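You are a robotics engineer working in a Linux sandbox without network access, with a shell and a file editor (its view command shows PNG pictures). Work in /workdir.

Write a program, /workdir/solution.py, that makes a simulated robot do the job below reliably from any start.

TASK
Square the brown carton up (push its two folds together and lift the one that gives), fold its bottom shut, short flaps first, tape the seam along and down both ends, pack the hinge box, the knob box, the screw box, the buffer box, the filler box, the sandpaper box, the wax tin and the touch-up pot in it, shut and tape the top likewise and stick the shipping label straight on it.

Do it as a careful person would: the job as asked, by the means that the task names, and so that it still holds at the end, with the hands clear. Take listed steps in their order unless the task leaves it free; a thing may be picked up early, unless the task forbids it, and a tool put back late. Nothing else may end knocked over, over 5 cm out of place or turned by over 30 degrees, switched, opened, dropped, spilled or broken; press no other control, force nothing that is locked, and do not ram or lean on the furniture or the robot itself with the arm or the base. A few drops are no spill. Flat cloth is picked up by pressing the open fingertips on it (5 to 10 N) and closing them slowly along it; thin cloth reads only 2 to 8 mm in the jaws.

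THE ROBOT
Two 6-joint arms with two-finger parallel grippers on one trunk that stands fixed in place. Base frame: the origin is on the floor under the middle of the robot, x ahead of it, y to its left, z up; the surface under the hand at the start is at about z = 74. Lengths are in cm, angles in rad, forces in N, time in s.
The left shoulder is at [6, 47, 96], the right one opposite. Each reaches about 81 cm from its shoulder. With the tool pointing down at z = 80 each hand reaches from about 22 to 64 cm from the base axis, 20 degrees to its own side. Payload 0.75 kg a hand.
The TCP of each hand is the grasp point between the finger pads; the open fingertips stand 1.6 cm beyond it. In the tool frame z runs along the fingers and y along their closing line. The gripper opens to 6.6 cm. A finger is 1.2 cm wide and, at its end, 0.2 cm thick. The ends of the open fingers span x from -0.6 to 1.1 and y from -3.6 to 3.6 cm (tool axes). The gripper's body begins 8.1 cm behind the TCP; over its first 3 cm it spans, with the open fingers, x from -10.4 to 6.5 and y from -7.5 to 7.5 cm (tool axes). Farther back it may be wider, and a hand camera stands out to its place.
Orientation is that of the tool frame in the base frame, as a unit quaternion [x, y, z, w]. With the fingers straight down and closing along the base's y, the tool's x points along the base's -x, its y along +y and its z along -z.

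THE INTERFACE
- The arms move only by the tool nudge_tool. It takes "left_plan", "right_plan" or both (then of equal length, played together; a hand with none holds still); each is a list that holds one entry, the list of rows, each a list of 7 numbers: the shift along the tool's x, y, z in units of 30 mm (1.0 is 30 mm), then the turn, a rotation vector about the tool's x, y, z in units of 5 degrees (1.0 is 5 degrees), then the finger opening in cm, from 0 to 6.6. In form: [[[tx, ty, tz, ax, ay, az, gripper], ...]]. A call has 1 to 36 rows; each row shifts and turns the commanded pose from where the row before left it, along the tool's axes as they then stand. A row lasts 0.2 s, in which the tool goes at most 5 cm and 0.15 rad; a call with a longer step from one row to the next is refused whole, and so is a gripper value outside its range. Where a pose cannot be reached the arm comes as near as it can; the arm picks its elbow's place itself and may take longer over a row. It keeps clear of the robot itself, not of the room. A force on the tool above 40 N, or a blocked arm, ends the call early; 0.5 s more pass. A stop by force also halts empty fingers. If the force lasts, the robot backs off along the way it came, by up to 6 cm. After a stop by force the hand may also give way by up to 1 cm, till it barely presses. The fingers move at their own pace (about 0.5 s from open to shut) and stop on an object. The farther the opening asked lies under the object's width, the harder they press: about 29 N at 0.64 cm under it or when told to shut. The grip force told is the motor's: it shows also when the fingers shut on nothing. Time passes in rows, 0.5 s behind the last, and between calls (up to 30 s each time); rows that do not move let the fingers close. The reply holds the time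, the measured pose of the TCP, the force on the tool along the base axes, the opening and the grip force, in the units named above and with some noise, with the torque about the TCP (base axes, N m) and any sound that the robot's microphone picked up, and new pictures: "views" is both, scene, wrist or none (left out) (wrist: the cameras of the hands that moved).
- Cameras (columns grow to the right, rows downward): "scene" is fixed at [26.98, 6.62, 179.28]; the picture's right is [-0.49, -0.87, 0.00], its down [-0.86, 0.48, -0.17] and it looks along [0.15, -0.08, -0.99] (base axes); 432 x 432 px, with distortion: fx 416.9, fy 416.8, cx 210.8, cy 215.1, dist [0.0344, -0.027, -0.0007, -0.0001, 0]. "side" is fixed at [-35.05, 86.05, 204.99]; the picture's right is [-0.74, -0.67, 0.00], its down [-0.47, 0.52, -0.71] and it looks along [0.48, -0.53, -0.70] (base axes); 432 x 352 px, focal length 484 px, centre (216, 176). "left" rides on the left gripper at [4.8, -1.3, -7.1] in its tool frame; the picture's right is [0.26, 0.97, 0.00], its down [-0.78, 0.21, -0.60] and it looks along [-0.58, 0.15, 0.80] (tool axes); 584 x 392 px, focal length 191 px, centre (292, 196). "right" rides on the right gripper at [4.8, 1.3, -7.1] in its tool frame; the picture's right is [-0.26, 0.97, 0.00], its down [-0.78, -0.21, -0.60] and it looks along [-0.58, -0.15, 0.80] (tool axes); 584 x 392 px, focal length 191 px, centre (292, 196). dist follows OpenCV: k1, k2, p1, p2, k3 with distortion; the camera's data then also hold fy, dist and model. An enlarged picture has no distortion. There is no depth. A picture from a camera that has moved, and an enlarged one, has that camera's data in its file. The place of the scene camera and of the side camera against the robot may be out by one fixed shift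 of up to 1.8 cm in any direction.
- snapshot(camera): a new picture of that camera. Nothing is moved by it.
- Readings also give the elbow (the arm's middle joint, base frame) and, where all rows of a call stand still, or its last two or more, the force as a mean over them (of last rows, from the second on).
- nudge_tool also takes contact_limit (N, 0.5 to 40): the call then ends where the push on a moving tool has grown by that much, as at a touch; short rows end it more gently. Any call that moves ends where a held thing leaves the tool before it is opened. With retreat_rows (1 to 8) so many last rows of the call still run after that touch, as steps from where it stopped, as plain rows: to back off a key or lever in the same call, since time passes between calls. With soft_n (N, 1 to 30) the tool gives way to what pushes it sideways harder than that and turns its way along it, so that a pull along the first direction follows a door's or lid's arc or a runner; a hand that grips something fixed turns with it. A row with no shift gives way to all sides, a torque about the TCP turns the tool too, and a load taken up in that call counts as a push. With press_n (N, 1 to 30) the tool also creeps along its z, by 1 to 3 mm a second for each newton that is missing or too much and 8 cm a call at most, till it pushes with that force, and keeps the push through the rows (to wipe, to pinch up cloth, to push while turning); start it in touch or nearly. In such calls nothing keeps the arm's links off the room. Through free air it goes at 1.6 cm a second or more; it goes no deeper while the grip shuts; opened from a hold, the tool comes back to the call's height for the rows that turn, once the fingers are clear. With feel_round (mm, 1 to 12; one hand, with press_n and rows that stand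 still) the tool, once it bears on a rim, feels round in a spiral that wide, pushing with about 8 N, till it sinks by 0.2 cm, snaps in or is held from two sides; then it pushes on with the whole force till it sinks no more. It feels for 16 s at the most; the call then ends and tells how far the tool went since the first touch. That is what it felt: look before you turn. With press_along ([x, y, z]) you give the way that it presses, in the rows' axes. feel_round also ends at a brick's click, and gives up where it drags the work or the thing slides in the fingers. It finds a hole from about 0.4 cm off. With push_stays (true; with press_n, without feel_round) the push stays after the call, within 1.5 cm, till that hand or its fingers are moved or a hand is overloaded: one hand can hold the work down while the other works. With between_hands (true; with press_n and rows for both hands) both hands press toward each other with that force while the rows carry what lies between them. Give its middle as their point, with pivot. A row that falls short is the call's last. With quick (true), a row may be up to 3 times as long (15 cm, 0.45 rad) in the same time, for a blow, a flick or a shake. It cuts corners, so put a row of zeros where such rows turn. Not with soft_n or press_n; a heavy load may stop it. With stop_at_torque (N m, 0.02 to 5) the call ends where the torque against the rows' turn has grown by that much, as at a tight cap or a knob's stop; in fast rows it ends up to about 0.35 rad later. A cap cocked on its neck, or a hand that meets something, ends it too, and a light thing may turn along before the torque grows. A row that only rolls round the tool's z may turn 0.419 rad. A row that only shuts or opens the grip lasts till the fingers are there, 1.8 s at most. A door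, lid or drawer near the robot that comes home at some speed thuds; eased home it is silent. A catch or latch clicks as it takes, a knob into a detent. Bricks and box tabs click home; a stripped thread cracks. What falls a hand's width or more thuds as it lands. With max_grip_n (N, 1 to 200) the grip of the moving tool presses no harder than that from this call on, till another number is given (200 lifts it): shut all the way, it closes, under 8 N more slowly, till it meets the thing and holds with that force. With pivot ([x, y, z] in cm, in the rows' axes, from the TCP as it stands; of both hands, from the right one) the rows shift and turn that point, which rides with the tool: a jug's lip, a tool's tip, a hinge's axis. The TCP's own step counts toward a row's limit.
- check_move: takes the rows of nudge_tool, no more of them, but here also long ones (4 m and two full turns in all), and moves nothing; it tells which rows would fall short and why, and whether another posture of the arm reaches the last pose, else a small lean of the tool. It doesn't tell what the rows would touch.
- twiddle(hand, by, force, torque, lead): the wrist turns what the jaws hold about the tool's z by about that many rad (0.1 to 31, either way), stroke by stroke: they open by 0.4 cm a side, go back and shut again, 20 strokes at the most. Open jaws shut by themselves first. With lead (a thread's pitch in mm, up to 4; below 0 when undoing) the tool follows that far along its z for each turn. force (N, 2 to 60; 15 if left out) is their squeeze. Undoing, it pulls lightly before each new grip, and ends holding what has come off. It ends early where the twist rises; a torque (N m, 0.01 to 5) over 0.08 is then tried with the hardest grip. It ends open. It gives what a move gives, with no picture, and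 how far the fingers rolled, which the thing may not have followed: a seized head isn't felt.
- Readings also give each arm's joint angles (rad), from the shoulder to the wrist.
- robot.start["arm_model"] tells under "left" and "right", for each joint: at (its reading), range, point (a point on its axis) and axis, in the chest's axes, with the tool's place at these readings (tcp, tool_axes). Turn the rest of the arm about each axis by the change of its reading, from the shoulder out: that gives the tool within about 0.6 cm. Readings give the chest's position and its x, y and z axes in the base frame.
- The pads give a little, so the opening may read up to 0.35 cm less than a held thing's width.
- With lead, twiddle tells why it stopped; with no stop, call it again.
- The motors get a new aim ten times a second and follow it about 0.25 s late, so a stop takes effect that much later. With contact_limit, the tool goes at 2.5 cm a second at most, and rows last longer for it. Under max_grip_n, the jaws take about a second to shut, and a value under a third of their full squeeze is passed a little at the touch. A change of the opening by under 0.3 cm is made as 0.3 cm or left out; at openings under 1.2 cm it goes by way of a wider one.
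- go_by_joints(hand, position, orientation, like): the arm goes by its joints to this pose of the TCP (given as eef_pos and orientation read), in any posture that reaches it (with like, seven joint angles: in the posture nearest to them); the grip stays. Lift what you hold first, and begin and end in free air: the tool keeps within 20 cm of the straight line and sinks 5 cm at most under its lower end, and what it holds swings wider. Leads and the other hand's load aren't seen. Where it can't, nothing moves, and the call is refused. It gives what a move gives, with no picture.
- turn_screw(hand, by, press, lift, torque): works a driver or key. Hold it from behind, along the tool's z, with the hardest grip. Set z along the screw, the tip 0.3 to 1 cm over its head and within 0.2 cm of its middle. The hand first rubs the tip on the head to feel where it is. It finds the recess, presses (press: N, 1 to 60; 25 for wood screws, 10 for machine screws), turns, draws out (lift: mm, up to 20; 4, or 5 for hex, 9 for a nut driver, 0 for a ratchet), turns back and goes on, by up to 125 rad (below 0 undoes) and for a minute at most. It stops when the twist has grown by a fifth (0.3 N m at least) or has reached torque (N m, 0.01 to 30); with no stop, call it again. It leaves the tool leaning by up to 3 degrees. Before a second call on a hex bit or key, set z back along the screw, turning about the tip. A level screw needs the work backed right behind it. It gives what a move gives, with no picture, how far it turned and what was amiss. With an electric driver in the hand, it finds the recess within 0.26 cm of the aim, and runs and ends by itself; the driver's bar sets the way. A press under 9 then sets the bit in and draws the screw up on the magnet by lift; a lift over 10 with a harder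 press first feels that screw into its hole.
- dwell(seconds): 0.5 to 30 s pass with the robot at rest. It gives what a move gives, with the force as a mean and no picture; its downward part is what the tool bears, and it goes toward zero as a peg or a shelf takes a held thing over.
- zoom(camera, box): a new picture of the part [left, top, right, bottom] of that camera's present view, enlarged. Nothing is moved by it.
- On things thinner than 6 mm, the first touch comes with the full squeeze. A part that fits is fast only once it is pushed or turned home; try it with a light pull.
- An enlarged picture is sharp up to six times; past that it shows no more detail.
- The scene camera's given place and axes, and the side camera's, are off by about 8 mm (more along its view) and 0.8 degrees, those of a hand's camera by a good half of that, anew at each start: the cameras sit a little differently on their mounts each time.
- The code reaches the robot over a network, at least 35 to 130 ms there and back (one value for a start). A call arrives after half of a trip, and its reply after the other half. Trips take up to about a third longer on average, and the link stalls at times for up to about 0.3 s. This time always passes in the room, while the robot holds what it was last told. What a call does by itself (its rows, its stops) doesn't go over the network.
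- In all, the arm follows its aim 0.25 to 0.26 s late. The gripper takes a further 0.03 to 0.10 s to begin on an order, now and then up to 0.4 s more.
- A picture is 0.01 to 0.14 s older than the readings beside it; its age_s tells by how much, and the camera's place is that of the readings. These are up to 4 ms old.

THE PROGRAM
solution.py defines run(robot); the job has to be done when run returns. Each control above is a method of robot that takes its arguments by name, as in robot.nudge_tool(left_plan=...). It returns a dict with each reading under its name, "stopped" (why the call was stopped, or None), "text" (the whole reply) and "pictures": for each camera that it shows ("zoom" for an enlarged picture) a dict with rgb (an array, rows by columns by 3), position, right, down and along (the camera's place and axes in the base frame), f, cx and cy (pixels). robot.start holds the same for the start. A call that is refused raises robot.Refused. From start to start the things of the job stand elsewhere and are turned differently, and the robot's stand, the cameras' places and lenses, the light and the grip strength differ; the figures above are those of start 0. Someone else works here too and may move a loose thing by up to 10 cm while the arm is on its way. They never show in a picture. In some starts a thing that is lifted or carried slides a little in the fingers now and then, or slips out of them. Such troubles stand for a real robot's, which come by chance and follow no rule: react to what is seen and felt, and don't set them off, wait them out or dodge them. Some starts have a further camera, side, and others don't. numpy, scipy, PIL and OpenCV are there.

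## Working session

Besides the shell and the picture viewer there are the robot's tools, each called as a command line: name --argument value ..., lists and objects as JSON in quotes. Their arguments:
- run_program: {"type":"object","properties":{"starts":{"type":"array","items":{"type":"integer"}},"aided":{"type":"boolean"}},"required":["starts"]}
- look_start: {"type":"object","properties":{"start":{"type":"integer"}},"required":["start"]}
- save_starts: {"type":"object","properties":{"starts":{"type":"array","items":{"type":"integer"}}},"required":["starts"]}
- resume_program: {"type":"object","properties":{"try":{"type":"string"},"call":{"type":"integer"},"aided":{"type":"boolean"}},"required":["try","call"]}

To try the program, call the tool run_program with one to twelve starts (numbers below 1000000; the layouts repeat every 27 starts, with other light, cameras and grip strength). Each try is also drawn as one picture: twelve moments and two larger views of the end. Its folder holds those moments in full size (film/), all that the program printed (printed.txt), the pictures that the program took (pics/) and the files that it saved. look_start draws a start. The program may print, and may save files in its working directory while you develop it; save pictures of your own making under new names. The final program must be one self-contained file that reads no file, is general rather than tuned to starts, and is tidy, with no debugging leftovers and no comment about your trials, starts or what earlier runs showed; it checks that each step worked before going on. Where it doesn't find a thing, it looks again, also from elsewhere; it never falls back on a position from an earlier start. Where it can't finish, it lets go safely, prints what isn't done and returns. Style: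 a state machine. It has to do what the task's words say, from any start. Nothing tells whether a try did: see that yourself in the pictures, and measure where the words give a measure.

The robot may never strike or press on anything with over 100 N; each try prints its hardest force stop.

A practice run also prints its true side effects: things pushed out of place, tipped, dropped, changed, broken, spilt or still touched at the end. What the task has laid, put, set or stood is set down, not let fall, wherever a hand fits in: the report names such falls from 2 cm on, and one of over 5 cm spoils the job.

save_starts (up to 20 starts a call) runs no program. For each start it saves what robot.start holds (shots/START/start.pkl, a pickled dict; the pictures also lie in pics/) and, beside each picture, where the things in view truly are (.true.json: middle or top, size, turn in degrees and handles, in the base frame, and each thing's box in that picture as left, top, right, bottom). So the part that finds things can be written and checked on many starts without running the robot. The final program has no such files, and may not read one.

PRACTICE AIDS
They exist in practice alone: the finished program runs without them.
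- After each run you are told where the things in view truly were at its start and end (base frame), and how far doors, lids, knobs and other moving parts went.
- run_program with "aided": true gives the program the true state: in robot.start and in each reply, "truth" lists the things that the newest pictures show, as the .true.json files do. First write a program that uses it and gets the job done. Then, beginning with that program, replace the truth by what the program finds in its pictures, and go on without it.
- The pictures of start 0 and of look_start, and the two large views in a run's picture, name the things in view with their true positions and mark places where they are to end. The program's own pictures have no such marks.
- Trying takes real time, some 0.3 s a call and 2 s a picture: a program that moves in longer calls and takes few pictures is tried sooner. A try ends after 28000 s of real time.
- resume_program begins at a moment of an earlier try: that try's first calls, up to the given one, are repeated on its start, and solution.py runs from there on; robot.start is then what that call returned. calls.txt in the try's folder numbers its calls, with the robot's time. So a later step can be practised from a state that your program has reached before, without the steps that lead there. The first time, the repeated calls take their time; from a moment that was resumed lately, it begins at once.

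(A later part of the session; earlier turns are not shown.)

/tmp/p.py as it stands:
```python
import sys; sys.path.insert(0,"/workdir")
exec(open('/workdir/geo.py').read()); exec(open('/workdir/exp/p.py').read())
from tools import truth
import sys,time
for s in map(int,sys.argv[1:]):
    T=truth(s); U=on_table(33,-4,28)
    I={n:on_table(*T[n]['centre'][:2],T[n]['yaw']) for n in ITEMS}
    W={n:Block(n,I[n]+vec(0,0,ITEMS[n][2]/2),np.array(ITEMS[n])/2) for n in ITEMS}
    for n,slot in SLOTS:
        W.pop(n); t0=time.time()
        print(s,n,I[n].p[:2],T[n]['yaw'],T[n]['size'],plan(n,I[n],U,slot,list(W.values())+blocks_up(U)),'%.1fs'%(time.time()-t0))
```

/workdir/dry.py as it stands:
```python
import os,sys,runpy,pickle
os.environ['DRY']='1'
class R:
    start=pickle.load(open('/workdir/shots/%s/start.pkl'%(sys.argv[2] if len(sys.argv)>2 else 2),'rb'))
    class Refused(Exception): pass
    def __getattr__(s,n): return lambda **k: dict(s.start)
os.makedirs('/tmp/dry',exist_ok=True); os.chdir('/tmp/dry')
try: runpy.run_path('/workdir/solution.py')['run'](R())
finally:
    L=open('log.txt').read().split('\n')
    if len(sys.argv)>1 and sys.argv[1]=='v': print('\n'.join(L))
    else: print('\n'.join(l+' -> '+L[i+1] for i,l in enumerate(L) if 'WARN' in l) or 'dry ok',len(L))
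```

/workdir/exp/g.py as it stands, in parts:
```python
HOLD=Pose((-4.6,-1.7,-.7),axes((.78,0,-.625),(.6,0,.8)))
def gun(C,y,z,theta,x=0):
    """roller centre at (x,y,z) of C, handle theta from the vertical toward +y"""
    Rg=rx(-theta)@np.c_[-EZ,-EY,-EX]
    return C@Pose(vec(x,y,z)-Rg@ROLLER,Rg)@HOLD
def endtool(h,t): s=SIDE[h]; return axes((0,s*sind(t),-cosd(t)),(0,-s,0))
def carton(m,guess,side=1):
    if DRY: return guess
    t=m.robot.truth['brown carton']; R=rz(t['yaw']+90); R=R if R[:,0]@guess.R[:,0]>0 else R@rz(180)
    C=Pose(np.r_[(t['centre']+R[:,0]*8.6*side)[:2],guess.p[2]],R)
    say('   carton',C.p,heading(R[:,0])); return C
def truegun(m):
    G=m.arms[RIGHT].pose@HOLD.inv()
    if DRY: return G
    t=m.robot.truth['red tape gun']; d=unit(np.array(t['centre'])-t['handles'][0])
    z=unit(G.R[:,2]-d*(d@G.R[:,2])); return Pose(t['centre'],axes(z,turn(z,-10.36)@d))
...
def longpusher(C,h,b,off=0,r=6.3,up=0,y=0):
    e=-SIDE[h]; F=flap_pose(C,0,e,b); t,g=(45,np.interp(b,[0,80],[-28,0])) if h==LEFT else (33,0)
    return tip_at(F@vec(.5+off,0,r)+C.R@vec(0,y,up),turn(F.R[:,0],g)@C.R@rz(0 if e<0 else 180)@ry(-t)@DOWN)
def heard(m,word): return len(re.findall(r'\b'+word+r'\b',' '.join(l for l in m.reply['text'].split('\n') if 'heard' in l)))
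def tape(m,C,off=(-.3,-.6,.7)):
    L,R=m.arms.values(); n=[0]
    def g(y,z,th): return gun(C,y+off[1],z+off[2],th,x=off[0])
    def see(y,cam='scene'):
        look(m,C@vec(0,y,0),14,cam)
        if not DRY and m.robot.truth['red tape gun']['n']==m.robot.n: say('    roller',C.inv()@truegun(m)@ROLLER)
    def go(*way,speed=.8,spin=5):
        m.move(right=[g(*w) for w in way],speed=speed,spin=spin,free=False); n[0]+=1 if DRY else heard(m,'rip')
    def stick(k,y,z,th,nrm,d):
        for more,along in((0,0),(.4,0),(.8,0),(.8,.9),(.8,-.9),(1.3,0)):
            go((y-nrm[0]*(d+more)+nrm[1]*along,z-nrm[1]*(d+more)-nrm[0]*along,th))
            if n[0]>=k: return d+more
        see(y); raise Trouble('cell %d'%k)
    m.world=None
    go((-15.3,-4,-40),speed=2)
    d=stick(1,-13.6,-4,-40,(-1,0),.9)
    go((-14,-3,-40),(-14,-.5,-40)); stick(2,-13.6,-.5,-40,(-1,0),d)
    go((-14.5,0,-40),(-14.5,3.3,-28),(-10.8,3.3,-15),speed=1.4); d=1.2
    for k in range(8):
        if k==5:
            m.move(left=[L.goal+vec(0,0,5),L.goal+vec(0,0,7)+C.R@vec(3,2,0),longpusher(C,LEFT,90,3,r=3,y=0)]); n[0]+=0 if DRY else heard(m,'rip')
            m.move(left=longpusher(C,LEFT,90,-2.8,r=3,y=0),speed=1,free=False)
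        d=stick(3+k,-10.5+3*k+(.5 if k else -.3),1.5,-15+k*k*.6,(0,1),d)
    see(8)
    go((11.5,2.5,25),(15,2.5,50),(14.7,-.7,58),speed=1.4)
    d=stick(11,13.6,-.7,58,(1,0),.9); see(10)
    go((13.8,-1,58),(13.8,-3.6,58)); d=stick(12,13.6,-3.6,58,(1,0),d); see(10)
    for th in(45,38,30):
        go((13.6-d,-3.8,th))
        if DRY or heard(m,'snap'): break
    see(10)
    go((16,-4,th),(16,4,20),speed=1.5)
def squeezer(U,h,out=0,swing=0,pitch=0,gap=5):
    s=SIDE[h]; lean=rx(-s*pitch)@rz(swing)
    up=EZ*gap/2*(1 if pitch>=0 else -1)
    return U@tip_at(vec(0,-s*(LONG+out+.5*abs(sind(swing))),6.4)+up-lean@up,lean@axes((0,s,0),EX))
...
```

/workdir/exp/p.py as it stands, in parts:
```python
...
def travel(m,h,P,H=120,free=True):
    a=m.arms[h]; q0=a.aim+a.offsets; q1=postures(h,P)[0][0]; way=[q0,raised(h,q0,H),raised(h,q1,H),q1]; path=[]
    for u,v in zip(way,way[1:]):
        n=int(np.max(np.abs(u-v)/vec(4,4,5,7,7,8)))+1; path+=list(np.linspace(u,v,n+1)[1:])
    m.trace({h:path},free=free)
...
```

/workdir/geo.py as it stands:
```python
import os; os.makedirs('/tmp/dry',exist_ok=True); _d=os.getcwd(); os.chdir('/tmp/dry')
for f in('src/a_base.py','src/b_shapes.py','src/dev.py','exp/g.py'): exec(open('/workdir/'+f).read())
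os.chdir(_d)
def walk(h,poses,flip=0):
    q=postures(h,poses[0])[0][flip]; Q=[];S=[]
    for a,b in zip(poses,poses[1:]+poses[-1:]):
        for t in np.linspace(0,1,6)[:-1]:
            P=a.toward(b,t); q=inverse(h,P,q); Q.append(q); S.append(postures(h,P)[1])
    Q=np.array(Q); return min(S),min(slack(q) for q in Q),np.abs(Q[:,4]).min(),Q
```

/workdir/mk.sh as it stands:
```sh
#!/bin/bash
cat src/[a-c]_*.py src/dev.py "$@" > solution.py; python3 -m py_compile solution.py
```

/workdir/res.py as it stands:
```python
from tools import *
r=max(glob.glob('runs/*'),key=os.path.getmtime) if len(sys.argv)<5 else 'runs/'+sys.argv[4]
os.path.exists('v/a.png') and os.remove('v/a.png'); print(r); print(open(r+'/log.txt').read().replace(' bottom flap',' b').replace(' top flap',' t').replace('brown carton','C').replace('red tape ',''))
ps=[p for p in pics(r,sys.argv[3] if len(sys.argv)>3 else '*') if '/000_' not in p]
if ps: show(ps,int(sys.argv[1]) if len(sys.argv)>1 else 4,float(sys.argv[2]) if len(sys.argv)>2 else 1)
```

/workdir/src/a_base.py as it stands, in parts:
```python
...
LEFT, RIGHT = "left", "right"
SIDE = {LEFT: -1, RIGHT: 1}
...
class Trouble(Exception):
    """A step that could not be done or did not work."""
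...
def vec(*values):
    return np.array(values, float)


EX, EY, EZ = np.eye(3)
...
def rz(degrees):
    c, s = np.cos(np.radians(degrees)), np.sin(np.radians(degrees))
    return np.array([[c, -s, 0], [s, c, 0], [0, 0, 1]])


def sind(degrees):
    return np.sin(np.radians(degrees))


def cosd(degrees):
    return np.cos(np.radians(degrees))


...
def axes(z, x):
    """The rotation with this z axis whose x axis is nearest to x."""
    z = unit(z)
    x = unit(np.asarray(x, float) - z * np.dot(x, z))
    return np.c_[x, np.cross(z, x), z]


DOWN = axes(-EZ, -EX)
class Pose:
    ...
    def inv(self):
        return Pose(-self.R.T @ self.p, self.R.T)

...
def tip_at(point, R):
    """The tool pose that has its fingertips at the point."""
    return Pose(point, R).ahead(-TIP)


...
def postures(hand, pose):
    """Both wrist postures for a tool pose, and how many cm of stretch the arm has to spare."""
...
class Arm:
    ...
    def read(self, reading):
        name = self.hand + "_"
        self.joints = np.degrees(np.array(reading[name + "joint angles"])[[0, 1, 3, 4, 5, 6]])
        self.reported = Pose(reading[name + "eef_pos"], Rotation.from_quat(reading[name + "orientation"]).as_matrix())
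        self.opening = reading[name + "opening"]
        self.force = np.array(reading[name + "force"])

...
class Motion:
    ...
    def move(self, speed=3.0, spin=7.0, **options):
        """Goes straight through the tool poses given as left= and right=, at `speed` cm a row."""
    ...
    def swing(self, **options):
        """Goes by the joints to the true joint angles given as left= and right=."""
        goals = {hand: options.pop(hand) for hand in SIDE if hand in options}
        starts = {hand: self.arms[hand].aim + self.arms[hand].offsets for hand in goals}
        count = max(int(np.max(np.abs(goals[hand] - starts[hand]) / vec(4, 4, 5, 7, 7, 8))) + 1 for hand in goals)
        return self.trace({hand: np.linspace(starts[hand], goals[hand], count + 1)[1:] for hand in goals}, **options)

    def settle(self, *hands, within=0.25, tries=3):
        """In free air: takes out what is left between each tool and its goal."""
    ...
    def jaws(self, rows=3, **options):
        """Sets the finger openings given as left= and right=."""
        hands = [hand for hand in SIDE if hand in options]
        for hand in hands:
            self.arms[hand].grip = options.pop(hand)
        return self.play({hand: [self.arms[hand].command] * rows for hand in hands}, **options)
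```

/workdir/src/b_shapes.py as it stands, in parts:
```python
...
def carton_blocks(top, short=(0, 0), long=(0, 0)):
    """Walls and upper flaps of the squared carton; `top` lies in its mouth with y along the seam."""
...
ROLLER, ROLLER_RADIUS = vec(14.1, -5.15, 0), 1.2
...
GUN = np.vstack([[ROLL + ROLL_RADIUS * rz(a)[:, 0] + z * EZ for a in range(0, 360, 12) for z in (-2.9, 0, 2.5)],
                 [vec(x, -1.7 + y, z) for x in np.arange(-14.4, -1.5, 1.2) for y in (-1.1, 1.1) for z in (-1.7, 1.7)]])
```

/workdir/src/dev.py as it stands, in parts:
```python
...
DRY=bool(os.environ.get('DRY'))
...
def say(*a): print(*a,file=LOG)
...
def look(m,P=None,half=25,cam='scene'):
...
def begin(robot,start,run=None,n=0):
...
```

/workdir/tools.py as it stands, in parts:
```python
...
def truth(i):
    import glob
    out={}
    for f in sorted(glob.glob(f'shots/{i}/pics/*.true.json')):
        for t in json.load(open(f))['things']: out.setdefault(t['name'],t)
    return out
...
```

```bash
cd /workdir && tail -3 runs/066_start2/calls.txt | cut -c1-150 && grep -h "gun" runs/057_start2/log.txt | tail -2 | cut -c1-250; cat > exp/e28.py <<'EOF'
def run(robot):
    m,L,R=begin(robot,2,'066_start2',329)
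    W=Pose((35.0,-7.4,84.2),rz(53)); c=W.p
    look(m,c,24); C=carton(m,W,-1); L.grip=R.grip=6.4
    m.world=carton_blocks(C,(90,90))
    m.swing(**{h:postures(h,longpusher(C,h,0,3,up=5,y=-9*SIDE[h]))[0][0] for h in SIDE})
    m.move(**{h:longpusher(C,h,0,1.5) for h in SIDE}); m.world=None
    for bs in((0,15,30,45),(60,75,90,95)):
        m.move(**{h:[longpusher(C,h,b) for b in bs] for h in SIDE},speed=1.2,free=False); look(m,c,22)
    if not DRY: m.robot.dwell(seconds=10)
    m.move(**{h:[longpusher(C,h,b) for b in (75,60,45)]+[longpusher(C,h,40,1,up=5,y=-7*SIDE[h])] for h in SIDE},speed=2,free=False)
    look(m,c,22); C=carton(m,W,-1)
    G=Pose((44.9,-46.1,76.9),rz(10)); R.grip=5; L.grip=6.6
    look(m,G.p,22)
    if not DRY:
        t=m.robot.truth['red tape gun']; say(t); G=Pose(t['centre'],rz(t['yaw']))
    m.world=carton_blocks(C,(90,90),(49,49))
    g=G@Pose((-4.1,-1.7,-.55),DOWN@rz(180))
    def hold(z,y=7): return C@tip_at((0,y,z),endtool(LEFT,35))
    m.swing(left=postures(LEFT,hold(11))[0][0],right=postures(RIGHT,g+vec(0,0,16))[0][0])
    m.move(right=g+vec(0,0,5),left=hold(8))
    m.world=carton_blocks(C,(90,90),(90,90))
    m.move(right=g,left=hold(-1.8),speed=1,free=False)
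    m.jaws(right=0,rows=5)
    m.move(right=[g+vec(-4,-1,12),g+vec(-4,-1,18)],speed=1.2,free=False); R.held=HOLD.inv()@GUN
    m.swing(right=postures(RIGHT,gun(C,-18,0,-25))[0][0],free=False); m.settle(RIGHT)
    look(m,c+C.R@vec(0,-12,3),22); C=carton(m,C,-1); say(C.inv()@truegun(m)@ROLLER)
    if DRY: tape(m,C)
EOF
./mk.sh exp/g.py exp/p.py exp/e28.py && python dry.py | cut -c1-260
```

```text
331 692.2 s snapshot
332 697.9 s dwell
333 698.0 s snapshot
    back bottom flap 91 | back wall 92 | left bottom flap 101 | left wall 88 brown carton [29.9, -13.9, 87.6] yaw -37.0 tilt 90 red tape gun [41.4, -45.2, 76.9] yaw 10.0 tilt 0
    back bottom flap 91 | back wall 92 | left bottom flap 101 | left wall 88 brown carton [29.9, -13.9, 87.6] yaw -37.0 tilt 90 red tape gun [41.4, -45.2, 76.9] yaw 10.0 tilt 0
  WARN left finger/flap short +1 -0.0 at 8/10; left finger/flap long -1 -0.0 at 9/10; left finger/flap long +1 -0.0 at 9/10 -> 337 l tip [29.4 -3.2 82.4] q [ 72  32  95 -42  30  68] r tip [ 41.2 -48.5  74.8] q [ -2  24 120   0  35 168] 35
```

resume_program --try "066_start2" --call 329 --aided true

```text
start 2: the program crashed; ended at 712 s after 11 calls; force stops 0; side effects: none; picture: runs/067_start2/film.png
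truly, at the start (base frame, cm): brown carton middle [41.0, -3.5, 74.2], turned -90.0 degrees; hinge box middle [37.1, 13.9, 75.8], turned -92.0 degrees; brown carton inside top [36.5, -3.5, 82.8], turned -90.0 degrees; knob box middle [27.5, 25.7, 76.0], turned 158.0 degrees; screw box middle [65.2, 21.4, 75.4], turned -83.0 degrees; buffer box middle [35.7, 29.5, 75.1], turned -169.0 degrees; filler box middle [52.3, 16.1, 75.1], turned -78.0 degrees; sandpaper box middle [47.8, 30.5, 75.2], turned -45.0 degrees; wax tin middle [61.5, -5.5, 75.3], turned -15.0 degrees; touch-up pot middle [36.5, 22.1, 76.0], turned -11.0 degrees; shipping label middle [65.5, -28.0, 81.5], turned -90.0 degrees; brown carton back bottom flap middle [31.6, -20.5, 75.2], turned to 0.0 degrees (shut 90.0, open 0.0); brown carton front bottom flap middle [31.6, -3.5, 74.2], turned to 0.0 degrees (shut 90.0, open 0.0); end rail middle [39.0, 42.5, 84.3], turned -90.0 degrees; brown carton left bottom flap middle [32.0, 0.0, 74.9], turned to 0.0 degrees (shut 90.0, open 0.0); brown carton back wall middle [41.0, -20.5, 75.2], turned to 178.0 degrees (shut 90.0, open 0.0)
truly, at the end (base frame, cm): brown carton middle [40.3, -0.6, 79.2], turned -37.0 degrees; hinge box middle [37.1, -3.8, 76.3], turned -37.0 degrees; knob box middle [35.0, -11.6, 76.6], turned -127.0 degrees; screw box middle [37.1, -4.9, 79.5], turned -46.0 degrees; touch-up pot middle [30.6, -9.1, 76.6], turned -145.0 degrees; shipping label middle [65.5, -28.0, 81.5], turned -90.0 degrees; brown carton back top flap middle [32.2, -12.0, 87.0], turned to 50.9 degrees (shut 90.0, open 0.0); brown carton front top flap middle [38.3, -3.2, 87.1], turned to 50.0 degrees (shut 90.0, open 0.0); brown carton left top flap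 middle [29.0, -2.8, 84.0], turned to 88.2 degrees (shut 90.0, open 0.0); brown carton right top flap middle [41.5, -12.4, 84.0], turned to 88.3 degrees (shut 90.0, open 0.0); brown carton back wall middle [30.2, -14.6, 79.2], turned to 91.2 degrees (shut 90.0, open 0.0); brown carton left wall middle [25.5, -0.3, 79.2], turned to 88.8 degrees (shut 90.0, open 0.0); brown carton right wall middle [45.0, -14.9, 79.2], turned to 88.8 degrees (shut 90.0, open 0.0); brown carton back bottom flap middle [32.8, -11.2, 74.2], turned to 90.0 degrees (shut 90.0, open 0.0); red tape gun middle [42.1, -45.1, 76.9], turned 10.0 degrees; label feeder middle [68.1, -28.0, 77.7], turned -90.0 degrees
truly, parts that move: brown carton back bottom flap turns from 90 (shut) to 0 (open) degrees: 0 at the start, 0 to 90.3 on the way, 90 at the end; brown carton front bottom flap turns from 90 (shut) to 0 (open) degrees: 0 at the start, 0 to 90.3 on the way, 90 at the end; brown carton left bottom flap turns from 90 (shut) to 0 (open) degrees: 0 at the start, 0 to 90.1 on the way, 89.7 at the end; brown carton back wall turns from 90 (shut) to 0 (open) degrees: 178 at the start, 91.2 to 178 on the way, 91.2 at the end; brown carton right top flap turns from 90 (shut) to 0 (open) degrees: 0.4 at the start, 0.4 to 143.7 on the way, 88.3 at the end; brown carton left top flap turns from 90 (shut) to 0 (open) degrees: 0.7 at the start, 0.7 to 140.7 on the way, 88.2 at the end; brown carton left wall turns from 90 (shut) to 0 (open) degrees: 88.2 at the start, 88.2 to 88.8 on the way, 88.8 at the end; brown carton front top flap turns from 90 (shut) to 0 (open) degrees: 0.7 at the start, 0.7 to 85.9 on the way, 50 at the end
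Traceback (most recent call last):
  File "solution.py", line 785, in run
    t=m.robot.truth['red tape gun']; say(t); G=Pose(t['centre'],rz(t['yaw']))
      ~~~~~~~~~~~~~^^^^^^^^^^^^^^^^
KeyError: 'red tape gun'
```

```bash
cd /workdir && python res.py 4 .6 | cut -c1-200
```

```text
runs/067_start2
    back t 0 | front t 1 | left t 86 | left wall 88 | right t 88 | right wall 88 C [40.2, -0.4, 79.2] yaw -37.0 tilt 90
   carton [35.02 -7.27 84.2 ] 53.0
331 692.4  l tip [35.1 7.9 95.8] err [-0.1 0.1 0. ] F [7 -4 0] g 6.37 r tip [35.2 -22.4 96. ] err [0.3 -0.1 0.2] F [5 3 0] g 6.43
332 693.9  l tip [41.4 1.4 90.6] err [-0.1 0.1 -0.2] F [-7 6 1] g 6.37 r tip [28.8 -15.7 91.1] err [0.2 0.1 0.3] F [1 1 4] g 6.43
333 696.2  l tip [39.3 -2.8 89.6] err [1.5 0.9 0.3] F [-4 13 2] g 6.37 r tip [32. -11.1 89.1] err [-0.2 -0.2 -0.2] F [-7 -8 3] g 6.41
    back b 90 | back t 39 | back wall 91 | front t 27 | left t 86 | right t 88 C [40.3, -0.6, 79.2] yaw -37.0 tilt 90
335 698.5  l tip [37.2 -5.4 85.4] err [0.7 -0. 1. ] F [6 -3 8] g 6.30 r tip [33.6 -9. 85. ] err [0. 0.1 0.6] F [-2 -4 8] g 6.41
    back b 90 | back t 86 | back wall 91 | front t 82 | left t 89 | right t 90 C [40.3, -0.6, 79.2] yaw -37.0 tilt 90
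338 711.7  l tip [33. 1.3 95.2] err [0.1 -0.3 -0.1] F [7 -8 0] g 6.37 r tip [36.8 -16. 95.1] err [-0.3 0.1 -0.2] F [-1 0 -5] g 6.43
    back t 51 | back wall 91 | front t 50 | left t 88 | left wall 89 | right t 88 C [40.3, -0.6, 79.2] yaw -37.0 tilt 90
   carton [35.12 -7.47 84.2 ] 53.0
    back t 51 | back wall 91 | front t 50 | left t 88 | left wall 89 | right t 88 C [40.3, -0.6, 79.2] yaw -37.0 tilt 90
```

View /workdir/v/a.png

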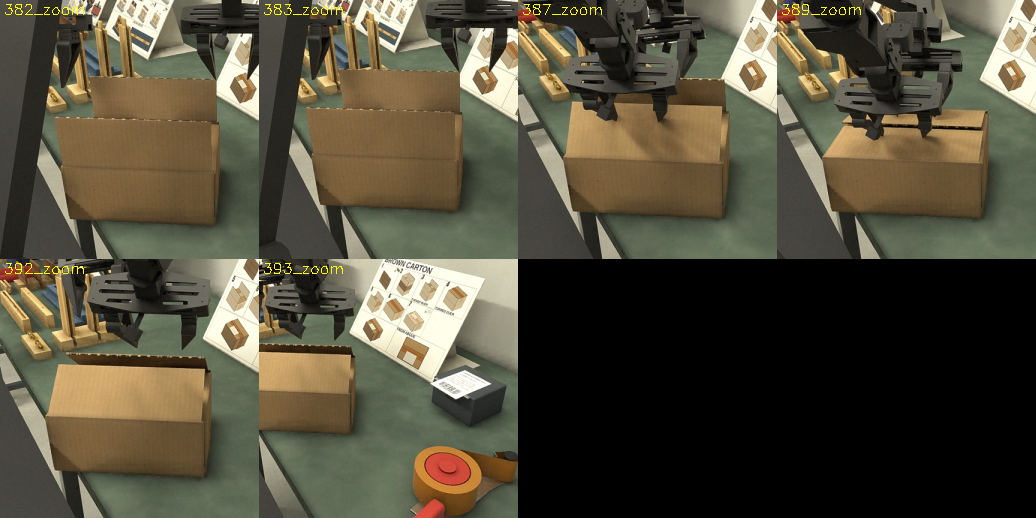

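```bash
cd /workdir && tail -2 runs/067_start2/calls.txt | cut -c1-150; python - <<'EOF'
import re
s=open('exp/g.py').read()
a=s.index("def tape(m,C"); b=s.index("def squeezer")
new='''def tape(m,C,off=(-.3,-.6,.7)):
    L,R=m.arms.values(); n=[0]
    def g(y,z,th): return gun(C,y+off[1],z+off[2],th,x=off[0])
    def see(y,cam='scene'):
        look(m,C@vec(0,y,0),14,cam)
        if not DRY and m.robot.truth.get('red tape gun',{}).get('n')==m.robot.n: say('    roller',C.inv()@truegun(m)@ROLLER)
    def go(*way,speed=.8,spin=5):
        m.move(right=[g(*w) for w in way],speed=speed,spin=spin,free=False); n[0]+=1 if DRY else heard(m,'rip')
    def stick(k,y,z,th,nrm,d):
        for more,along in((0,0),(.4,0),(.8,0),(.8,.9),(.8,-.9),(1.3,0)):
            go((y-nrm[0]*(d+more)+nrm[1]*along,z-nrm[1]*(d+more)-nrm[0]*along,th))
            if n[0]>=k: return d+more
        see(y); raise Trouble('cell %d'%k)
    m.world=None
    go((-15.3,-4,-40),speed=2); see(-12)
    d=stick(1,-13.6,-4,-40,(-1,0),.9)
    go((-14,-3,-40),(-14,-.7,-40)); stick(2,-13.6,-.7,-40,(-1,0),d); see(-12)
    go((-14.5,0,-40),(-14.5,3.3,-28),(-10.8,3.3,-15),speed=1.4); d=1.2
    for k in range(9):
        if k==5:
            see(0)
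            m.move(left=[L.goal+vec(0,0,5),L.goal+vec(0,0,7)+C.R@vec(3,2,0),longpusher(C,LEFT,90,3,r=3,y=0)]); n[0]+=0 if DRY else heard(m,'rip')
            m.move(left=longpusher(C,LEFT,90,-2.8,r=3,y=0),speed=1,free=False)
        d=stick(3+k,-10.8+2.7*k,1.5,-15+k*k*.47,(0,1),d)
    see(8)
    go((11.5,2.5,25),(15,2.5,50),(14.7,-.7,58),speed=1.4)
    d=stick(12,13.6,-.7,58,(1,0),1.3); see(10)
    go((13.8,-1,58),(13.8,-3.6,58)); d=stick(13,13.6,-3.6,58,(1,0),d); see(10)
    for th in(45,38,30):
        go((13.6-d,-3.8,th))
        if DRY or heard(m,'snap'): break
    see(10)
    go((16,-4,th),(16,4,20),speed=1.5)
'''
open('exp/g.py','w').write(s[:a]+new+s[b:])
EOF
cat > exp/e29.py <<'EOF'
def run(robot):
    m,L,R=begin(robot,2,'067_start2',340)
    C=Pose((35.12,-7.47,84.2),rz(53)); c=C.p
    G=Pose((42.1,-45.1,76.9),rz(10)); R.grip=5; L.grip=6.6
    m.world=carton_blocks(C,(90,90),(49,49))
    g=G@Pose((-4.1,-1.7,-.55),DOWN@rz(180))
    def hold(z,y=7): return C@tip_at((0,y,z),endtool(LEFT,35))
    m.swing(left=postures(LEFT,hold(11))[0][0],right=postures(RIGHT,g+vec(0,0,16))[0][0])
    m.move(right=g+vec(0,0,5),left=hold(8))
    m.world=carton_blocks(C,(90,90),(90,90))
    m.move(right=g,left=hold(-1.8),speed=1,free=False)
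    m.jaws(right=0,rows=5)
    m.move(right=[g+vec(-4,-1,12),g+vec(-4,-1,18)],speed=1.2,free=False); R.held=HOLD.inv()@GUN
    m.swing(right=postures(RIGHT,gun(C,-18,0,-25))[0][0],free=False); m.settle(RIGHT)
    look(m,c+C.R@vec(0,-12,3),22); C=carton(m,C,-1)
    tape(m,C)
EOF
./mk.sh exp/g.py exp/p.py exp/e29.py && python dry.py | cut -c1-260
```

```text
339 711.8 s zoom
340 712.0 s zoom
  WARN left finger/flap short +1 -0.0 at 8/10; left finger/flap long -1 -0.0 at 9/10; left finger/flap long +1 -0.0 at 9/10 -> 343 l tip [29.5 -3.3 82.4] q [ 72  32  95 -42  30  68] r tip [ 38.4 -47.5  74.8] q [ -1  21 127   0  32 169] 30
```

resume_program --try "067_start2" --call 340 --aided true

```text
start 2: the program ran to its end; ended at 791 s after 42 calls; force stops 0; side effects: kit carton front top is still touched; kit gun is still touched; picture: runs/068_start2/film.png
truly, at the start (base frame, cm): brown carton middle [41.0, -3.5, 74.2], turned -90.0 degrees; hinge box middle [37.1, 13.9, 75.8], turned -92.0 degrees; brown carton inside top [36.5, -3.5, 82.8], turned -90.0 degrees; knob box middle [27.5, 25.7, 76.0], turned 158.0 degrees; screw box middle [65.2, 21.4, 75.4], turned -83.0 degrees; buffer box middle [35.7, 29.5, 75.1], turned -169.0 degrees; filler box middle [52.3, 16.1, 75.1], turned -78.0 degrees; sandpaper box middle [47.8, 30.5, 75.2], turned -45.0 degrees; wax tin middle [61.5, -5.5, 75.3], turned -15.0 degrees; touch-up pot middle [36.5, 22.1, 76.0], turned -11.0 degrees; shipping label middle [65.5, -28.0, 81.5], turned -90.0 degrees; brown carton back bottom flap middle [31.6, -20.5, 75.2], turned to 0.0 degrees (shut 90.0, open 0.0); brown carton front bottom flap middle [31.6, -3.5, 74.2], turned to 0.0 degrees (shut 90.0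, open 0.0); end rail middle [39.0, 42.5, 84.3], turned -90.0 degrees; brown carton left bottom flap middle [32.0, 0.0, 74.9], turned to 0.0 degrees (shut 90.0, open 0.0); brown carton back wall middle [41.0, -20.5, 75.2], turned to 178.0 degrees (shut 90.0, open 0.0)
truly, at the end (base frame, cm): brown carton middle [40.4, -0.7, 79.2], turned -37.0 degrees; hinge box middle [37.3, -4.0, 76.3], turned -37.0 degrees; knob box middle [35.0, -11.7, 76.6], turned -126.0 degrees; screw box middle [37.2, -5.1, 79.5], turned -46.0 degrees; buffer box middle [39.5, -15.1, 75.8], turned -39.0 degrees; filler box middle [43.3, -9.4, 75.8], turned -38.0 degrees; shipping label middle [65.5, -28.0, 81.5], turned -90.0 degrees; brown carton front top flap middle [37.8, -4.1, 84.3], turned to 90.3 degrees (shut 90.0, open 0.0); red tape gun middle [22.1, 1.3, 102.8], turned -42.0 degrees; brown carton right top flap middle [41.6, -12.5, 83.9], turned to 90.0 degrees (shut 90.0, open 0.0); brown carton left top flap middle [29.1, -2.9, 83.9], turned to 90.0 degrees (shut 90.0, open 0.0); brown carton back top flap middle [32.8, -11.3, 84.3], turned to 90.1 degrees (shut 90.0, open 0.0); brown carton right wall middle [45.1, -15.1, 79.2], turned to 88.9 degrees (shut 90.0, open 0.0); brown carton right bottom flap middle [41.6, -12.5, 74.5], turned to 89.8 degrees (shut 90.0, open 0.0); brown carton left wall middle [25.6, -0.4, 79.2], turned to 88.9 degrees (shut 90.0, open 0.0); brown carton back bottom flap middle [32.8, -11.3, 74.2], turned to 90.0 degrees (shut 90.0, open 0.0)
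truly, parts that move: brown carton back bottom flap turns from 90 (shut) to 0 (open) degrees: 0 at the start, 0 to 90 on the way, 90 at the end; brown carton front bottom flap turns from 90 (shut) to 0 (open) degrees: 0 at the start, 0 to 90 on the way, 90 at the end; brown carton left bottom flap turns from 90 (shut) to 0 (open) degrees: 0 at the start, 0 to 89.8 on the way, 89.8 at the end; brown carton back wall turns from 90 (shut) to 0 (open) degrees: 178 at the start, 91.1 to 178 on the way, 91.1 at the end; brown carton left top flap turns from 90 (shut) to 0 (open) degrees: 85.7 at the start, 85.7 to 90.1 on the way, 90 at the end; brown carton right top flap turns from 90 (shut) to 0 (open) degrees: 87.5 at the start, 87.5 to 90 on the way, 90 at the end; brown carton left wall turns from 90 (shut) to 0 (open) degrees: 88.3 at the start, 88.3 to 88.9 on the way, 88.9 at the end; brown carton back top flap turns from 90 (shut) to 0 (open) degrees: 0.4 at the start, 0.4 to 90.2 on the way, 90.1 at the end
```

```bash
cd /workdir && python res.py 4 .7 | cut -c1-200
```

```text
runs/068_start2
342 722.9  l tip [29.6 -3.3 95. ] err [0.1 -0. -0.2] F [3 -9 0] g 6.37 r tip [38.3 -47.5 90.5] err [-0.1 0. -0.3] F [1 2 3] g 5.02
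343 724.3  l tip [29.5 -3.2 92. ] err [-0.1 0. -0.2] F [0 -1 3] g 6.37 r tip [38.5 -47.4 79.8] err [0.1 0.1 0. ] F [1 0 2] g 5.02
344 727.0  l tip [29.7 -3.9 84.6] err [0.1 -0.6 2.1] F [-6 5 21] g 6.53 r tip [38.2 -47.2 74.6] err [-0.1 0.3 -0.1] F [0 -1 3] g 5.02
345 729.0  r tip [38.2 -47.2 74.6] err [-0.2 0.3 -0.2] F [-3 0 3] g 2.21 left_mean force: [-5.25, 5.81, 22.22] right_mean force: [-2.4, 0.03, 2.47]
346 732.9  r tip [34. -48.5 92.1] err [-0.3 -0.1 -0.7] F [0 1 -9] g 2.20
347 738.9  r tip [58.7 -23.6 97.6] err [-0.2 -0.3 -1. ] F [-11 -1 -5] g 2.20
348 740.0  r tip [59. -23.4 98.2] err [0.1 -0.1 -0.3] F [1 0 -8] g 2.20
349 741.0  r tip [59.1 -23.3 98.5] err [0.2 -0. -0. ] F [13 1 -4] g 2.20
    back b 90 | back t 90 | back wall 91 | front t 90 | left b 90 | left t 90 | left wall 89 C [40.4, -0.7, 79.2] yaw -37.0 tilt 90 gun [57.3, -24.0, 95.0] yaw 145.0 tilt 90
   carton [35.22 -7.57 84.2 ] 53.0
351 742.7  r tip [59.6 -24.1 91.7] err [-0.3 0.2 -0.3] F [-13 -1 -5] g 2.20
    back b 90 | back t 90 | back wall 91 | front t 90 | left b 90 | left t 90 | left wall 89 C [40.4, -0.7, 79.2] yaw -37.0 tilt 90 gun [57.0, -24.2, 88.5] yaw 145.0 tilt 89
    roller [ -0.44 -14.38  -3.17]
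353 744.3  r tip [58.2 -23.5 91.9] err [0.4 -0.7 -0.2] F [14 -2 -4] g 2.21 heard: rip
354 746.1  r tip [58.6 -23.7 94.7] err [-0.2 -0.1 -0.6] F [0 0 -7] g 2.21
355 747.2  r tip [58.2 -23.5 95.1] err [0.4 -0.7 -0.2] F [15 -2 -4] g 2.21
356 748.0  r tip [58. -23.3 95. ] err [0.5 -0.7 -0.3] F [16 -2 -3] g 2.25 heard: rip
    back b 90 | back t 90 | back wall 91 | front t 90 | left b 90 | left t 90 | left wall 89 C [40.4, -0.7, 79.2] yaw -37.0 tilt 90 gun [55.6, -23.6, 91.6] yaw 145.0 tilt 90
    roller [ -0.7  -13.55  -1.11]
358 751.4  r tip [51.6 -18.2 103.5] err [0.2 -0.2 -0.7] F [10 3 -2] g 2.21
359 752.9  r tip [51.4 -17.9 101.4] err [-0. 0.2 0.2] F [2 1 4] g 2.20 heard: rip
360 754.3  r tip [49.3 -16.6 101.5] err [0.1 -0.2 0.3] F [10 3 1] g 2.20 heard: rip
361 755.8  r tip [46.9 -14.6 101.7] err [0.2 -0.2 0.3] F [7 4 2] g 2.20 heard: rip
362 757.6  r tip [44.2 -12.6 102.1] err [0.2 -0.2 0.4] F [8 4 2] g 2.20 heard: rip
363 759.3  r tip [41.2 -10.3 102.6] err [0.1 -0.1 0.6] F [6 3 2] g 2.20 heard: rip
    back b 90 | back t 90 | back wall 91 | front t 90 | left b 90 | left t 90 | left wall 89 C [40.4, -0.7, 79.2] yaw -37.0 tilt 90 gun [40.2, -12.2, 98.8] yaw 147.0 tilt 89
    roller [-0.83  0.68  1.56]
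365 765.4  l tip [38.6 -3.1 87.8] err [0. -0. -0.2] F [-8 9 0] g 6.61
366 767.3  l tip [38.8 -3.8 84.5] err [0.2 -0.7 2.3] F [-3 3 16] g 6.59
367 769.1  r tip [38. -8. 103.2] err [0.1 -0.1 0.7] F [7 6 1] g 2.20 heard: rip
368 771.0  r tip [34.5 -5.6 103.5] err [-0.1 -0.3 0.7] F [-2 -5 -3] g 2.20 heard: rip
369 772.8  r tip [31.1 -2.6 103.7] err [0.2 -0.1 0.8] F [-1 -6 1] g 2.20 heard: rip
370 774.9  r tip [27.3 0.3 103.5] err [0.3 -0.1 0.6] F [-1 -6 1] g 2.18 heard: rip
    back t 90 | front b 90 | front t 90 | left t 90 | right b 90 | right t 90 | right wall 89 C [40.4, -0.7, 79.2] yaw -37.0 tilt 90 gun [28.0, -2.9, 100.6] yaw -40.0 tilt 89
    roller [-0.79  9.84  1.44]
372 779.1  r tip [14.4 9.9 95.7] err [-0. 0.1 -0.7] F [3 -12 -5] g 2.18
373 780.3  r tip [15.7 8.8 96.1] err [-0.7 0.3 -0.3] F [-5 14 -6] g 2.29
374 781.2  r tip [15.8 8.6 96.1] err [-0.8 0.4 -0.3] F [-6 15 -5] g 2.30
375 782.0  r tip [15.8 8.4 96.1] err [-1.2 0.5 -0.3] F [-6 14 -6] g 2.30 heard: rip
    back t 90 | front b 90 | front t 90 | left t 90 | right b 90 | right t 90 | right wall 89 C [40.4, -0.7, 79.2] yaw -37.0 tilt 90 gun [18.0, 4.4, 95.4] yaw -37.0 tilt 91
    roller [-0.6  13.5  -1.82]
377 784.2  r tip [15. 9.5 93.1] err [-0.2 0.2 -0.4] F [0 1 -2] g 2.30
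378 785.5  r tip [15.9 8.4 93.4] err [-1.1 0.4 -0.1] F [-8 14 -6] g 2.30 heard: rip
    back t 90 | front b 90 | front t 90 | left t 90 | right b 90 | right t 90 | right wall 89 C [40.4, -0.7, 79.2] yaw -37.0 tilt 90 gun [18.0, 4.4, 92.7] yaw -37.0 tilt 91
    roller [-0.57 13.5  -4.52]
380 787.4  r tip [18.5 6.5 95.6] err [-1. 0.5 -0.3] F [-5 14 -5] g 2.32 heard: snap
    back t 90 | front b 90 | front t 90 | left t 90 | right b 90 | right t 90 | right wall 89 C [40.4, -0.7, 79.2] yaw -37.0 tilt 90 gun [20.3, 2.7, 93.9] yaw -37.0 tilt 90
    roller [-0.78 13.72 -4.66]
382 790.8  r tip [21.3 4.6 105.9] err [-0.3 0.2 -0.6] F [0 6 -4] g 2.30
```

View /workdir/v/a.png

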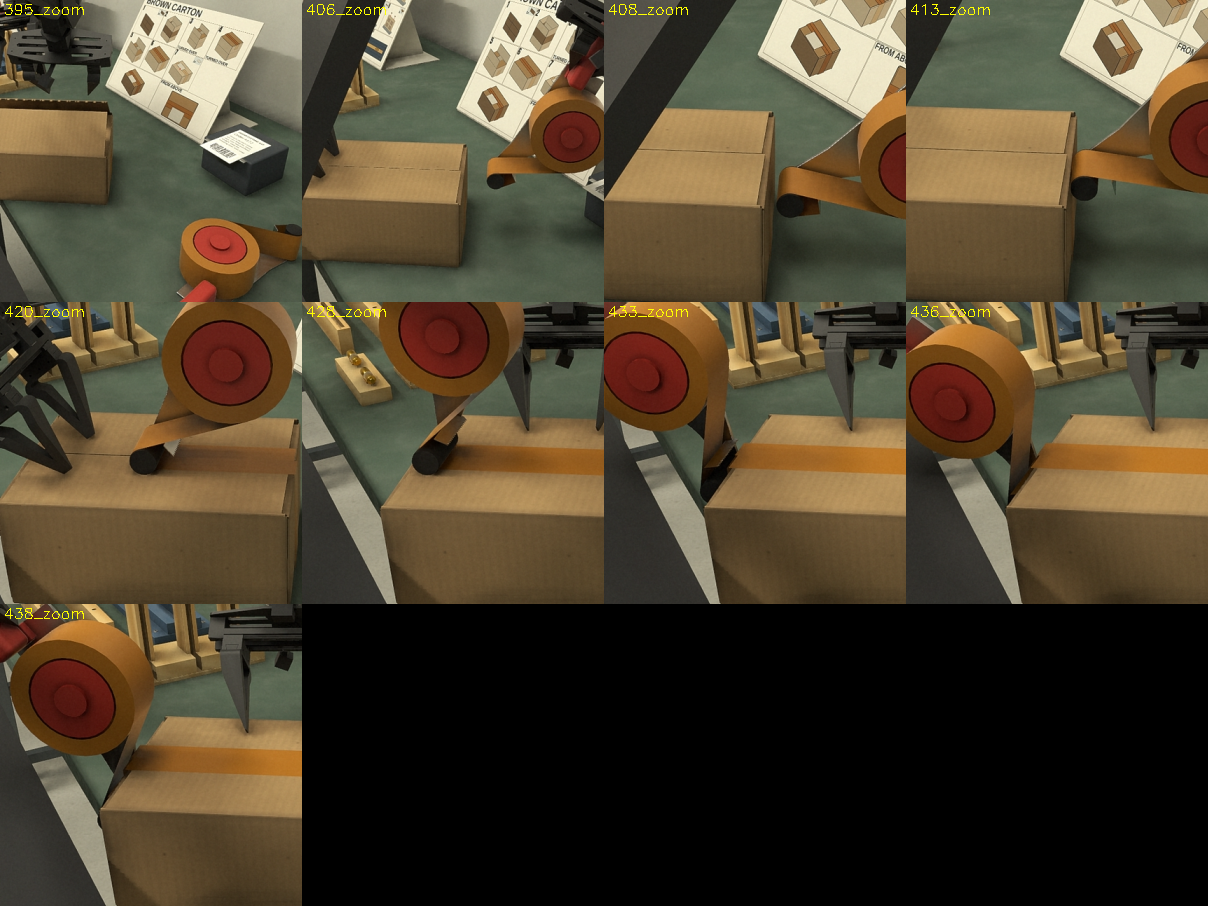

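```bash
cd /workdir && cat tools.py && python - <<'EOF'
import json,glob
for s in range(27):
    T={t['name']:t for f in glob.glob('shots/%d/pics/*.true.json'%s) for t in json.load(open(f))['things']}
    if s==2:
        print(T['shipping label']); print(T.get('label feeder')); print(list(T))
    l=T.get('shipping label'); f=T.get('label feeder'); c=T['brown carton']
    print(s,l and (l['centre'],l['yaw']),f and (f['centre'],f['yaw']),c['centre'],c['yaw'])
EOF
```

```text
import pickle, json, numpy as np, cv2
from PIL import Image
def st(i): return pickle.load(open(f'shots/{i}/start.pkl','rb'))
def truth(i):
    import glob
    out={}
    for f in sorted(glob.glob(f'shots/{i}/pics/*.true.json')):
        for t in json.load(open(f))['things']: out.setdefault(t['name'],t)
    return out
def save(name,img,s=1):
    if s!=1: img=cv2.resize(img,None,fx=s,fy=s,interpolation=cv2.INTER_CUBIC)
    Image.fromarray(img).save('v/'+name+'.png')
def mont(ims,cols):
    h=max(i.shape[0] for i in ims); w=max(i.shape[1] for i in ims)
    rows=(len(ims)+cols-1)//cols
    M=np.zeros((h*rows,w*cols,3),np.uint8)
    for k,i in enumerate(ims): M[k//cols*h:k//cols*h+i.shape[0],k%cols*w:k%cols*w+i.shape[1]]=i
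    return M
import glob, sys, os
def lastrun():
    return sorted(glob.glob('runs/*'))[-1]
def pic(path):
    d=json.load(open(path[:-4]+'.json')); d={k:(np.array(v) if isinstance(v,list) else v) for k,v in d.items()}
    d['rgb']=np.array(Image.open(path).convert('RGB')); return d
def pics(run,pat='*'): return sorted(glob.glob(f'{run}/pics/{pat}.png'))
def show(paths,cols=3,s=1,name='a'):
    ims=[]
    for p in paths:
        im=np.array(Image.open(p).convert('RGB'))
        if s!=1: im=cv2.resize(im,None,fx=s,fy=s,interpolation=cv2.INTER_AREA if s<1 else cv2.INTER_CUBIC)
        cv2.putText(im,os.path.basename(p)[:-4],(3,14),0,0.5,(255,255,0),1); ims.append(im)
    save(name,mont(ims,cols))
0 ([65.5, -38.0, 81.5], -90.0) None [41.0, -13.5, 74.2] -90.0
1 ([65.5, -28.0, 81.5], -90.0) None [41.0, -3.5, 74.2] -90.0
{'name': 'shipping label', 'centre': [65.5, -28.0, 81.5], 'size': [7.6, 11.4, 0.0], 'yaw': -90.0, 'tilt': 0, 'foot_top_z': [81.4, 81.6]}
None
['brown carton', 'hinge box', 'brown carton inside', 'knob box', 'screw box', 'buffer box', 'filler box', 'sandpaper box', 'wax tin', 'touch-up pot', 'shipping label', 'brown carton back bottom flap', 'brown carton front bottom flap', 'end rail', 'brown carton left bottom flap', 'brown carton back wall']
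2 ([65.5, -28.0, 81.5], -90.0) None [41.0, -3.5, 74.2] -90.0
3 ([68.3, -30.4, 81.5], -102.0) None [36.4, -2.0, 74.2] -87.0
4 ([70.9, -40.3, 81.5], -99.0) None [35.8, -15.6, 74.2] -90.0
5 ([68.1, -35.9, 81.5], -102.0) None [38.2, -15.1, 74.2] -81.0
6 ([70.5, -23.0, 81.5], -90.0) None [46.0, 1.5, 74.2] -90.0
7 ([72.3, -22.3, 81.5], -75.0) None [42.2, 0.3, 74.2] -74.0
8 ([66.2, -26.3, 81.5], -94.0) None [44.8, -2.0, 74.2] -85.0
9 ([70.3, -30.8, 81.5], -91.0) None [41.1, -4.1, 74.2] -85.0
10 ([65.5, -33.0, 81.5], -90.0) None [41.0, -8.5, 74.2] -90.0
11 ([63.1, -15.3, 81.5], -116.0) None [42.6, 4.7, 74.2] -88.0
12 ([68.3, -25.3, 81.5], -109.0) None [33.9, -6.2, 74.2] -82.0
13 ([65.5, -38.0, 81.5], -90.0) None [41.0, -13.5, 74.2] -90.0
14 ([65.5, -38.0, 81.5], -90.0) None [41.0, -13.5, 74.2] -90.0
15 ([70.5, -23.0, 81.5], -90.0) None [46.0, 1.5, 74.2] -90.0
16 ([65.5, -18.0, 81.5], -90.0) None [41.0, 6.5, 74.2] -90.0
17 ([75.3, -38.0, 81.5], -70.0) None [38.6, -13.6, 74.2] -91.0
18 ([62.7, -37.4, 81.5], -79.0) None [42.7, -16.7, 74.2] -81.0
19 ([72.4, -24.8, 81.5], -103.0) None [35.4, -6.0, 74.2] -86.0
20 ([72.2, -26.4, 81.5], -120.0) None [50.9, -4.2, 74.2] -92.0
21 ([65.5, -33.0, 81.5], -90.0) None [41.0, -8.5, 74.2] -90.0
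22 ([61.6, -26.7, 81.5], -89.0) None [39.1, -2.8, 74.2] -96.0
23 ([66.2, -25.7, 81.5], -92.0) None [41.3, -1.5, 74.2] -80.0
24 ([63.0, -21.1, 81.5], -108.0) None [36.1, -1.8, 74.2] -88.0
25 ([65.8, -18.0, 81.5], -84.0) None [40.4, 8.6, 74.2] -89.0
26 ([65.5, -18.0, 81.5], -90.0) None [41.0, 6.5, 74.2] -90.0
```

```bash
cd /workdir && cat > exp/e30.py <<'EOF'
def run(robot):
    m,L,R=begin(robot,2,'068_start2',382)
    C=Pose((35.22,-7.57,84.2),rz(53)); c=C.p
    G=Pose((44.9,-46.1,76.9),rz(10))
    g=G@Pose((-4.1,-1.7,-.55),DOWN@rz(180))
    m.world=carton_blocks(C,(90,90),(90,90))
    m.move(left=[L.goal+vec(0,0,5),L.goal+vec(-5,16,14)],right=[gun(C,0,5,0),gun(C,-16,7,-10)],free=False)
    m.swing(right=postures(RIGHT,g+vec(-4,-1,20))[0][0],free=False); m.world=None; R.held=None
    m.move(right=[g+vec(0,0,11.5),g+vec(0,0,6),g+vec(0,0,0)],speed=1,free=False)
    look(m,G.p+vec(0,0,8),22)
    m.jaws(right=5); m.move(right=R.goal+vec(0,0,15))
    look(m,G.p+vec(0,0,8),22); look(m,c,22); carton(m,C,-1)
    B=Pose((65.5,-28,81.5),rz(0))
    look(m,B.p,10); look(m,B.p,10,'side')
    R.grip=4
    travel(m,RIGHT,tip_at(B@vec(-11,0,3),axes((cosd(20),0,-sind(20)),EZ))); m.settle(RIGHT)
    if not DRY: m.robot.snapshot(camera=RIGHT)
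    m.move(right=tip_at(B@vec(-11,0,-1),axes((cosd(10),0,-sind(10)),EZ))); m.settle(RIGHT)
    if not DRY: m.robot.snapshot(camera=RIGHT); say(m.robot.truth['shipping label'],m.robot.truth.get('label feeder'))
EOF
./mk.sh exp/g.py exp/p.py exp/e30.py && python dry.py v | cut -c1-260
```

```text
  WARN left finger/flap short -1 0.1 at 0/15; left finger/flap short +1 0.1 at 0/15; left finger/wall long +1 0.1 at 1/15; left finger/flap long +1 -0.1 at 2/15
383 l tip [33.6 12.9 96.2] q [  31   18   94   46   79 -110] r tip [ 54.2 -19.7 107.8] q [ 19  18  69  30  66 -36]
384 r tip [ 37.2 -49.5  94.8] q [ -5  -6 115   0  70 165]
385 r tip [ 41.2 -48.5  74.8] q [ -2  24 120   0  35 168]
386 r tip [ 41.2 -48.5  74.8] q [ -2  24 120   0  35 168]
387 r tip [ 41.2 -48.5  89.7] q [ -2   5 113   0  62 168]
388 r tip [ 54.5 -28.   84.5] q [  34   31  122 -136   49  -19]
  WARN right housing/table -2.7 at 1/2
389 r tip [ 54.5 -28.   80.5] q [  35   44  120 -142   68   -9]
```

```bash
cd /workdir && python - <<'EOF'
s=open('exp/e30.py').read()
a=s.index("    travel(m,RIGHT,tip_at")
s=s[:a]+'''    def T(p): return axes((cosd(p),0,-sind(p)),EY)
    m.world=carton_blocks(C,(90,90),(90,90))
    travel(m,RIGHT,tip_at(B@vec(-9,0,9),T(40))); m.settle(RIGHT)
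    if not DRY: m.robot.snapshot(camera=RIGHT)
    m.move(right=tip_at(B@vec(-8,0,1),T(25))); m.settle(RIGHT)
    if not DRY: m.robot.snapshot(camera=RIGHT); say(m.robot.truth['shipping label'],m.robot.truth.get('label feeder'))
'''
open('exp/e30.py','w').write(s)
EOF
./mk.sh exp/g.py exp/p.py exp/e30.py && python dry.py v | cut -c1-260; sed -i 's/sind(p)),EY)/sind(p)),-EY)/' exp/e30.py;  ./mk.sh exp/g.py exp/p.py exp/e30.py && python dry.py v | cut -c1-260 | tail -5
```

```text
  WARN left finger/flap short -1 0.1 at 0/15; left finger/flap short +1 0.1 at 0/15; left finger/wall long +1 0.1 at 1/15; left finger/flap long +1 -0.1 at 2/15
383 l tip [33.6 12.9 96.2] q [  31   18   94   46   79 -110] r tip [ 54.2 -19.7 107.8] q [ 19  18  69  30  66 -36]
384 r tip [ 37.2 -49.5  94.8] q [ -5  -6 115   0  70 165]
385 r tip [ 41.2 -48.5  74.8] q [ -2  24 120   0  35 168]
386 r tip [ 41.2 -48.5  74.8] q [ -2  24 120   0  35 168]
387 r tip [ 41.2 -48.5  89.7] q [ -2   5 113   0  62 168]
  WARN right slack -2 at 51/52 q=[  29.   18.  109.  -74.   23. -177.]
388 r tip [ 56.5 -28.   90.5] q [  29   18  109  -74   23 -177]
389 r tip [ 57.5 -28.   82.5] q [  31   34  115 -134   40 -114]

386 r tip [ 41.2 -48.5  74.8] q [ -2  24 120   0  35 168]
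387 r tip [ 41.2 -48.5  89.7] q [ -2   5 113   0  62 168]
388 r tip [ 56.5 -28.   90.5] q [ 29  18 109 -74  23   3]
389 r tip [ 57.5 -28.   82.5] q [  31   34  115 -134   40   66]
```

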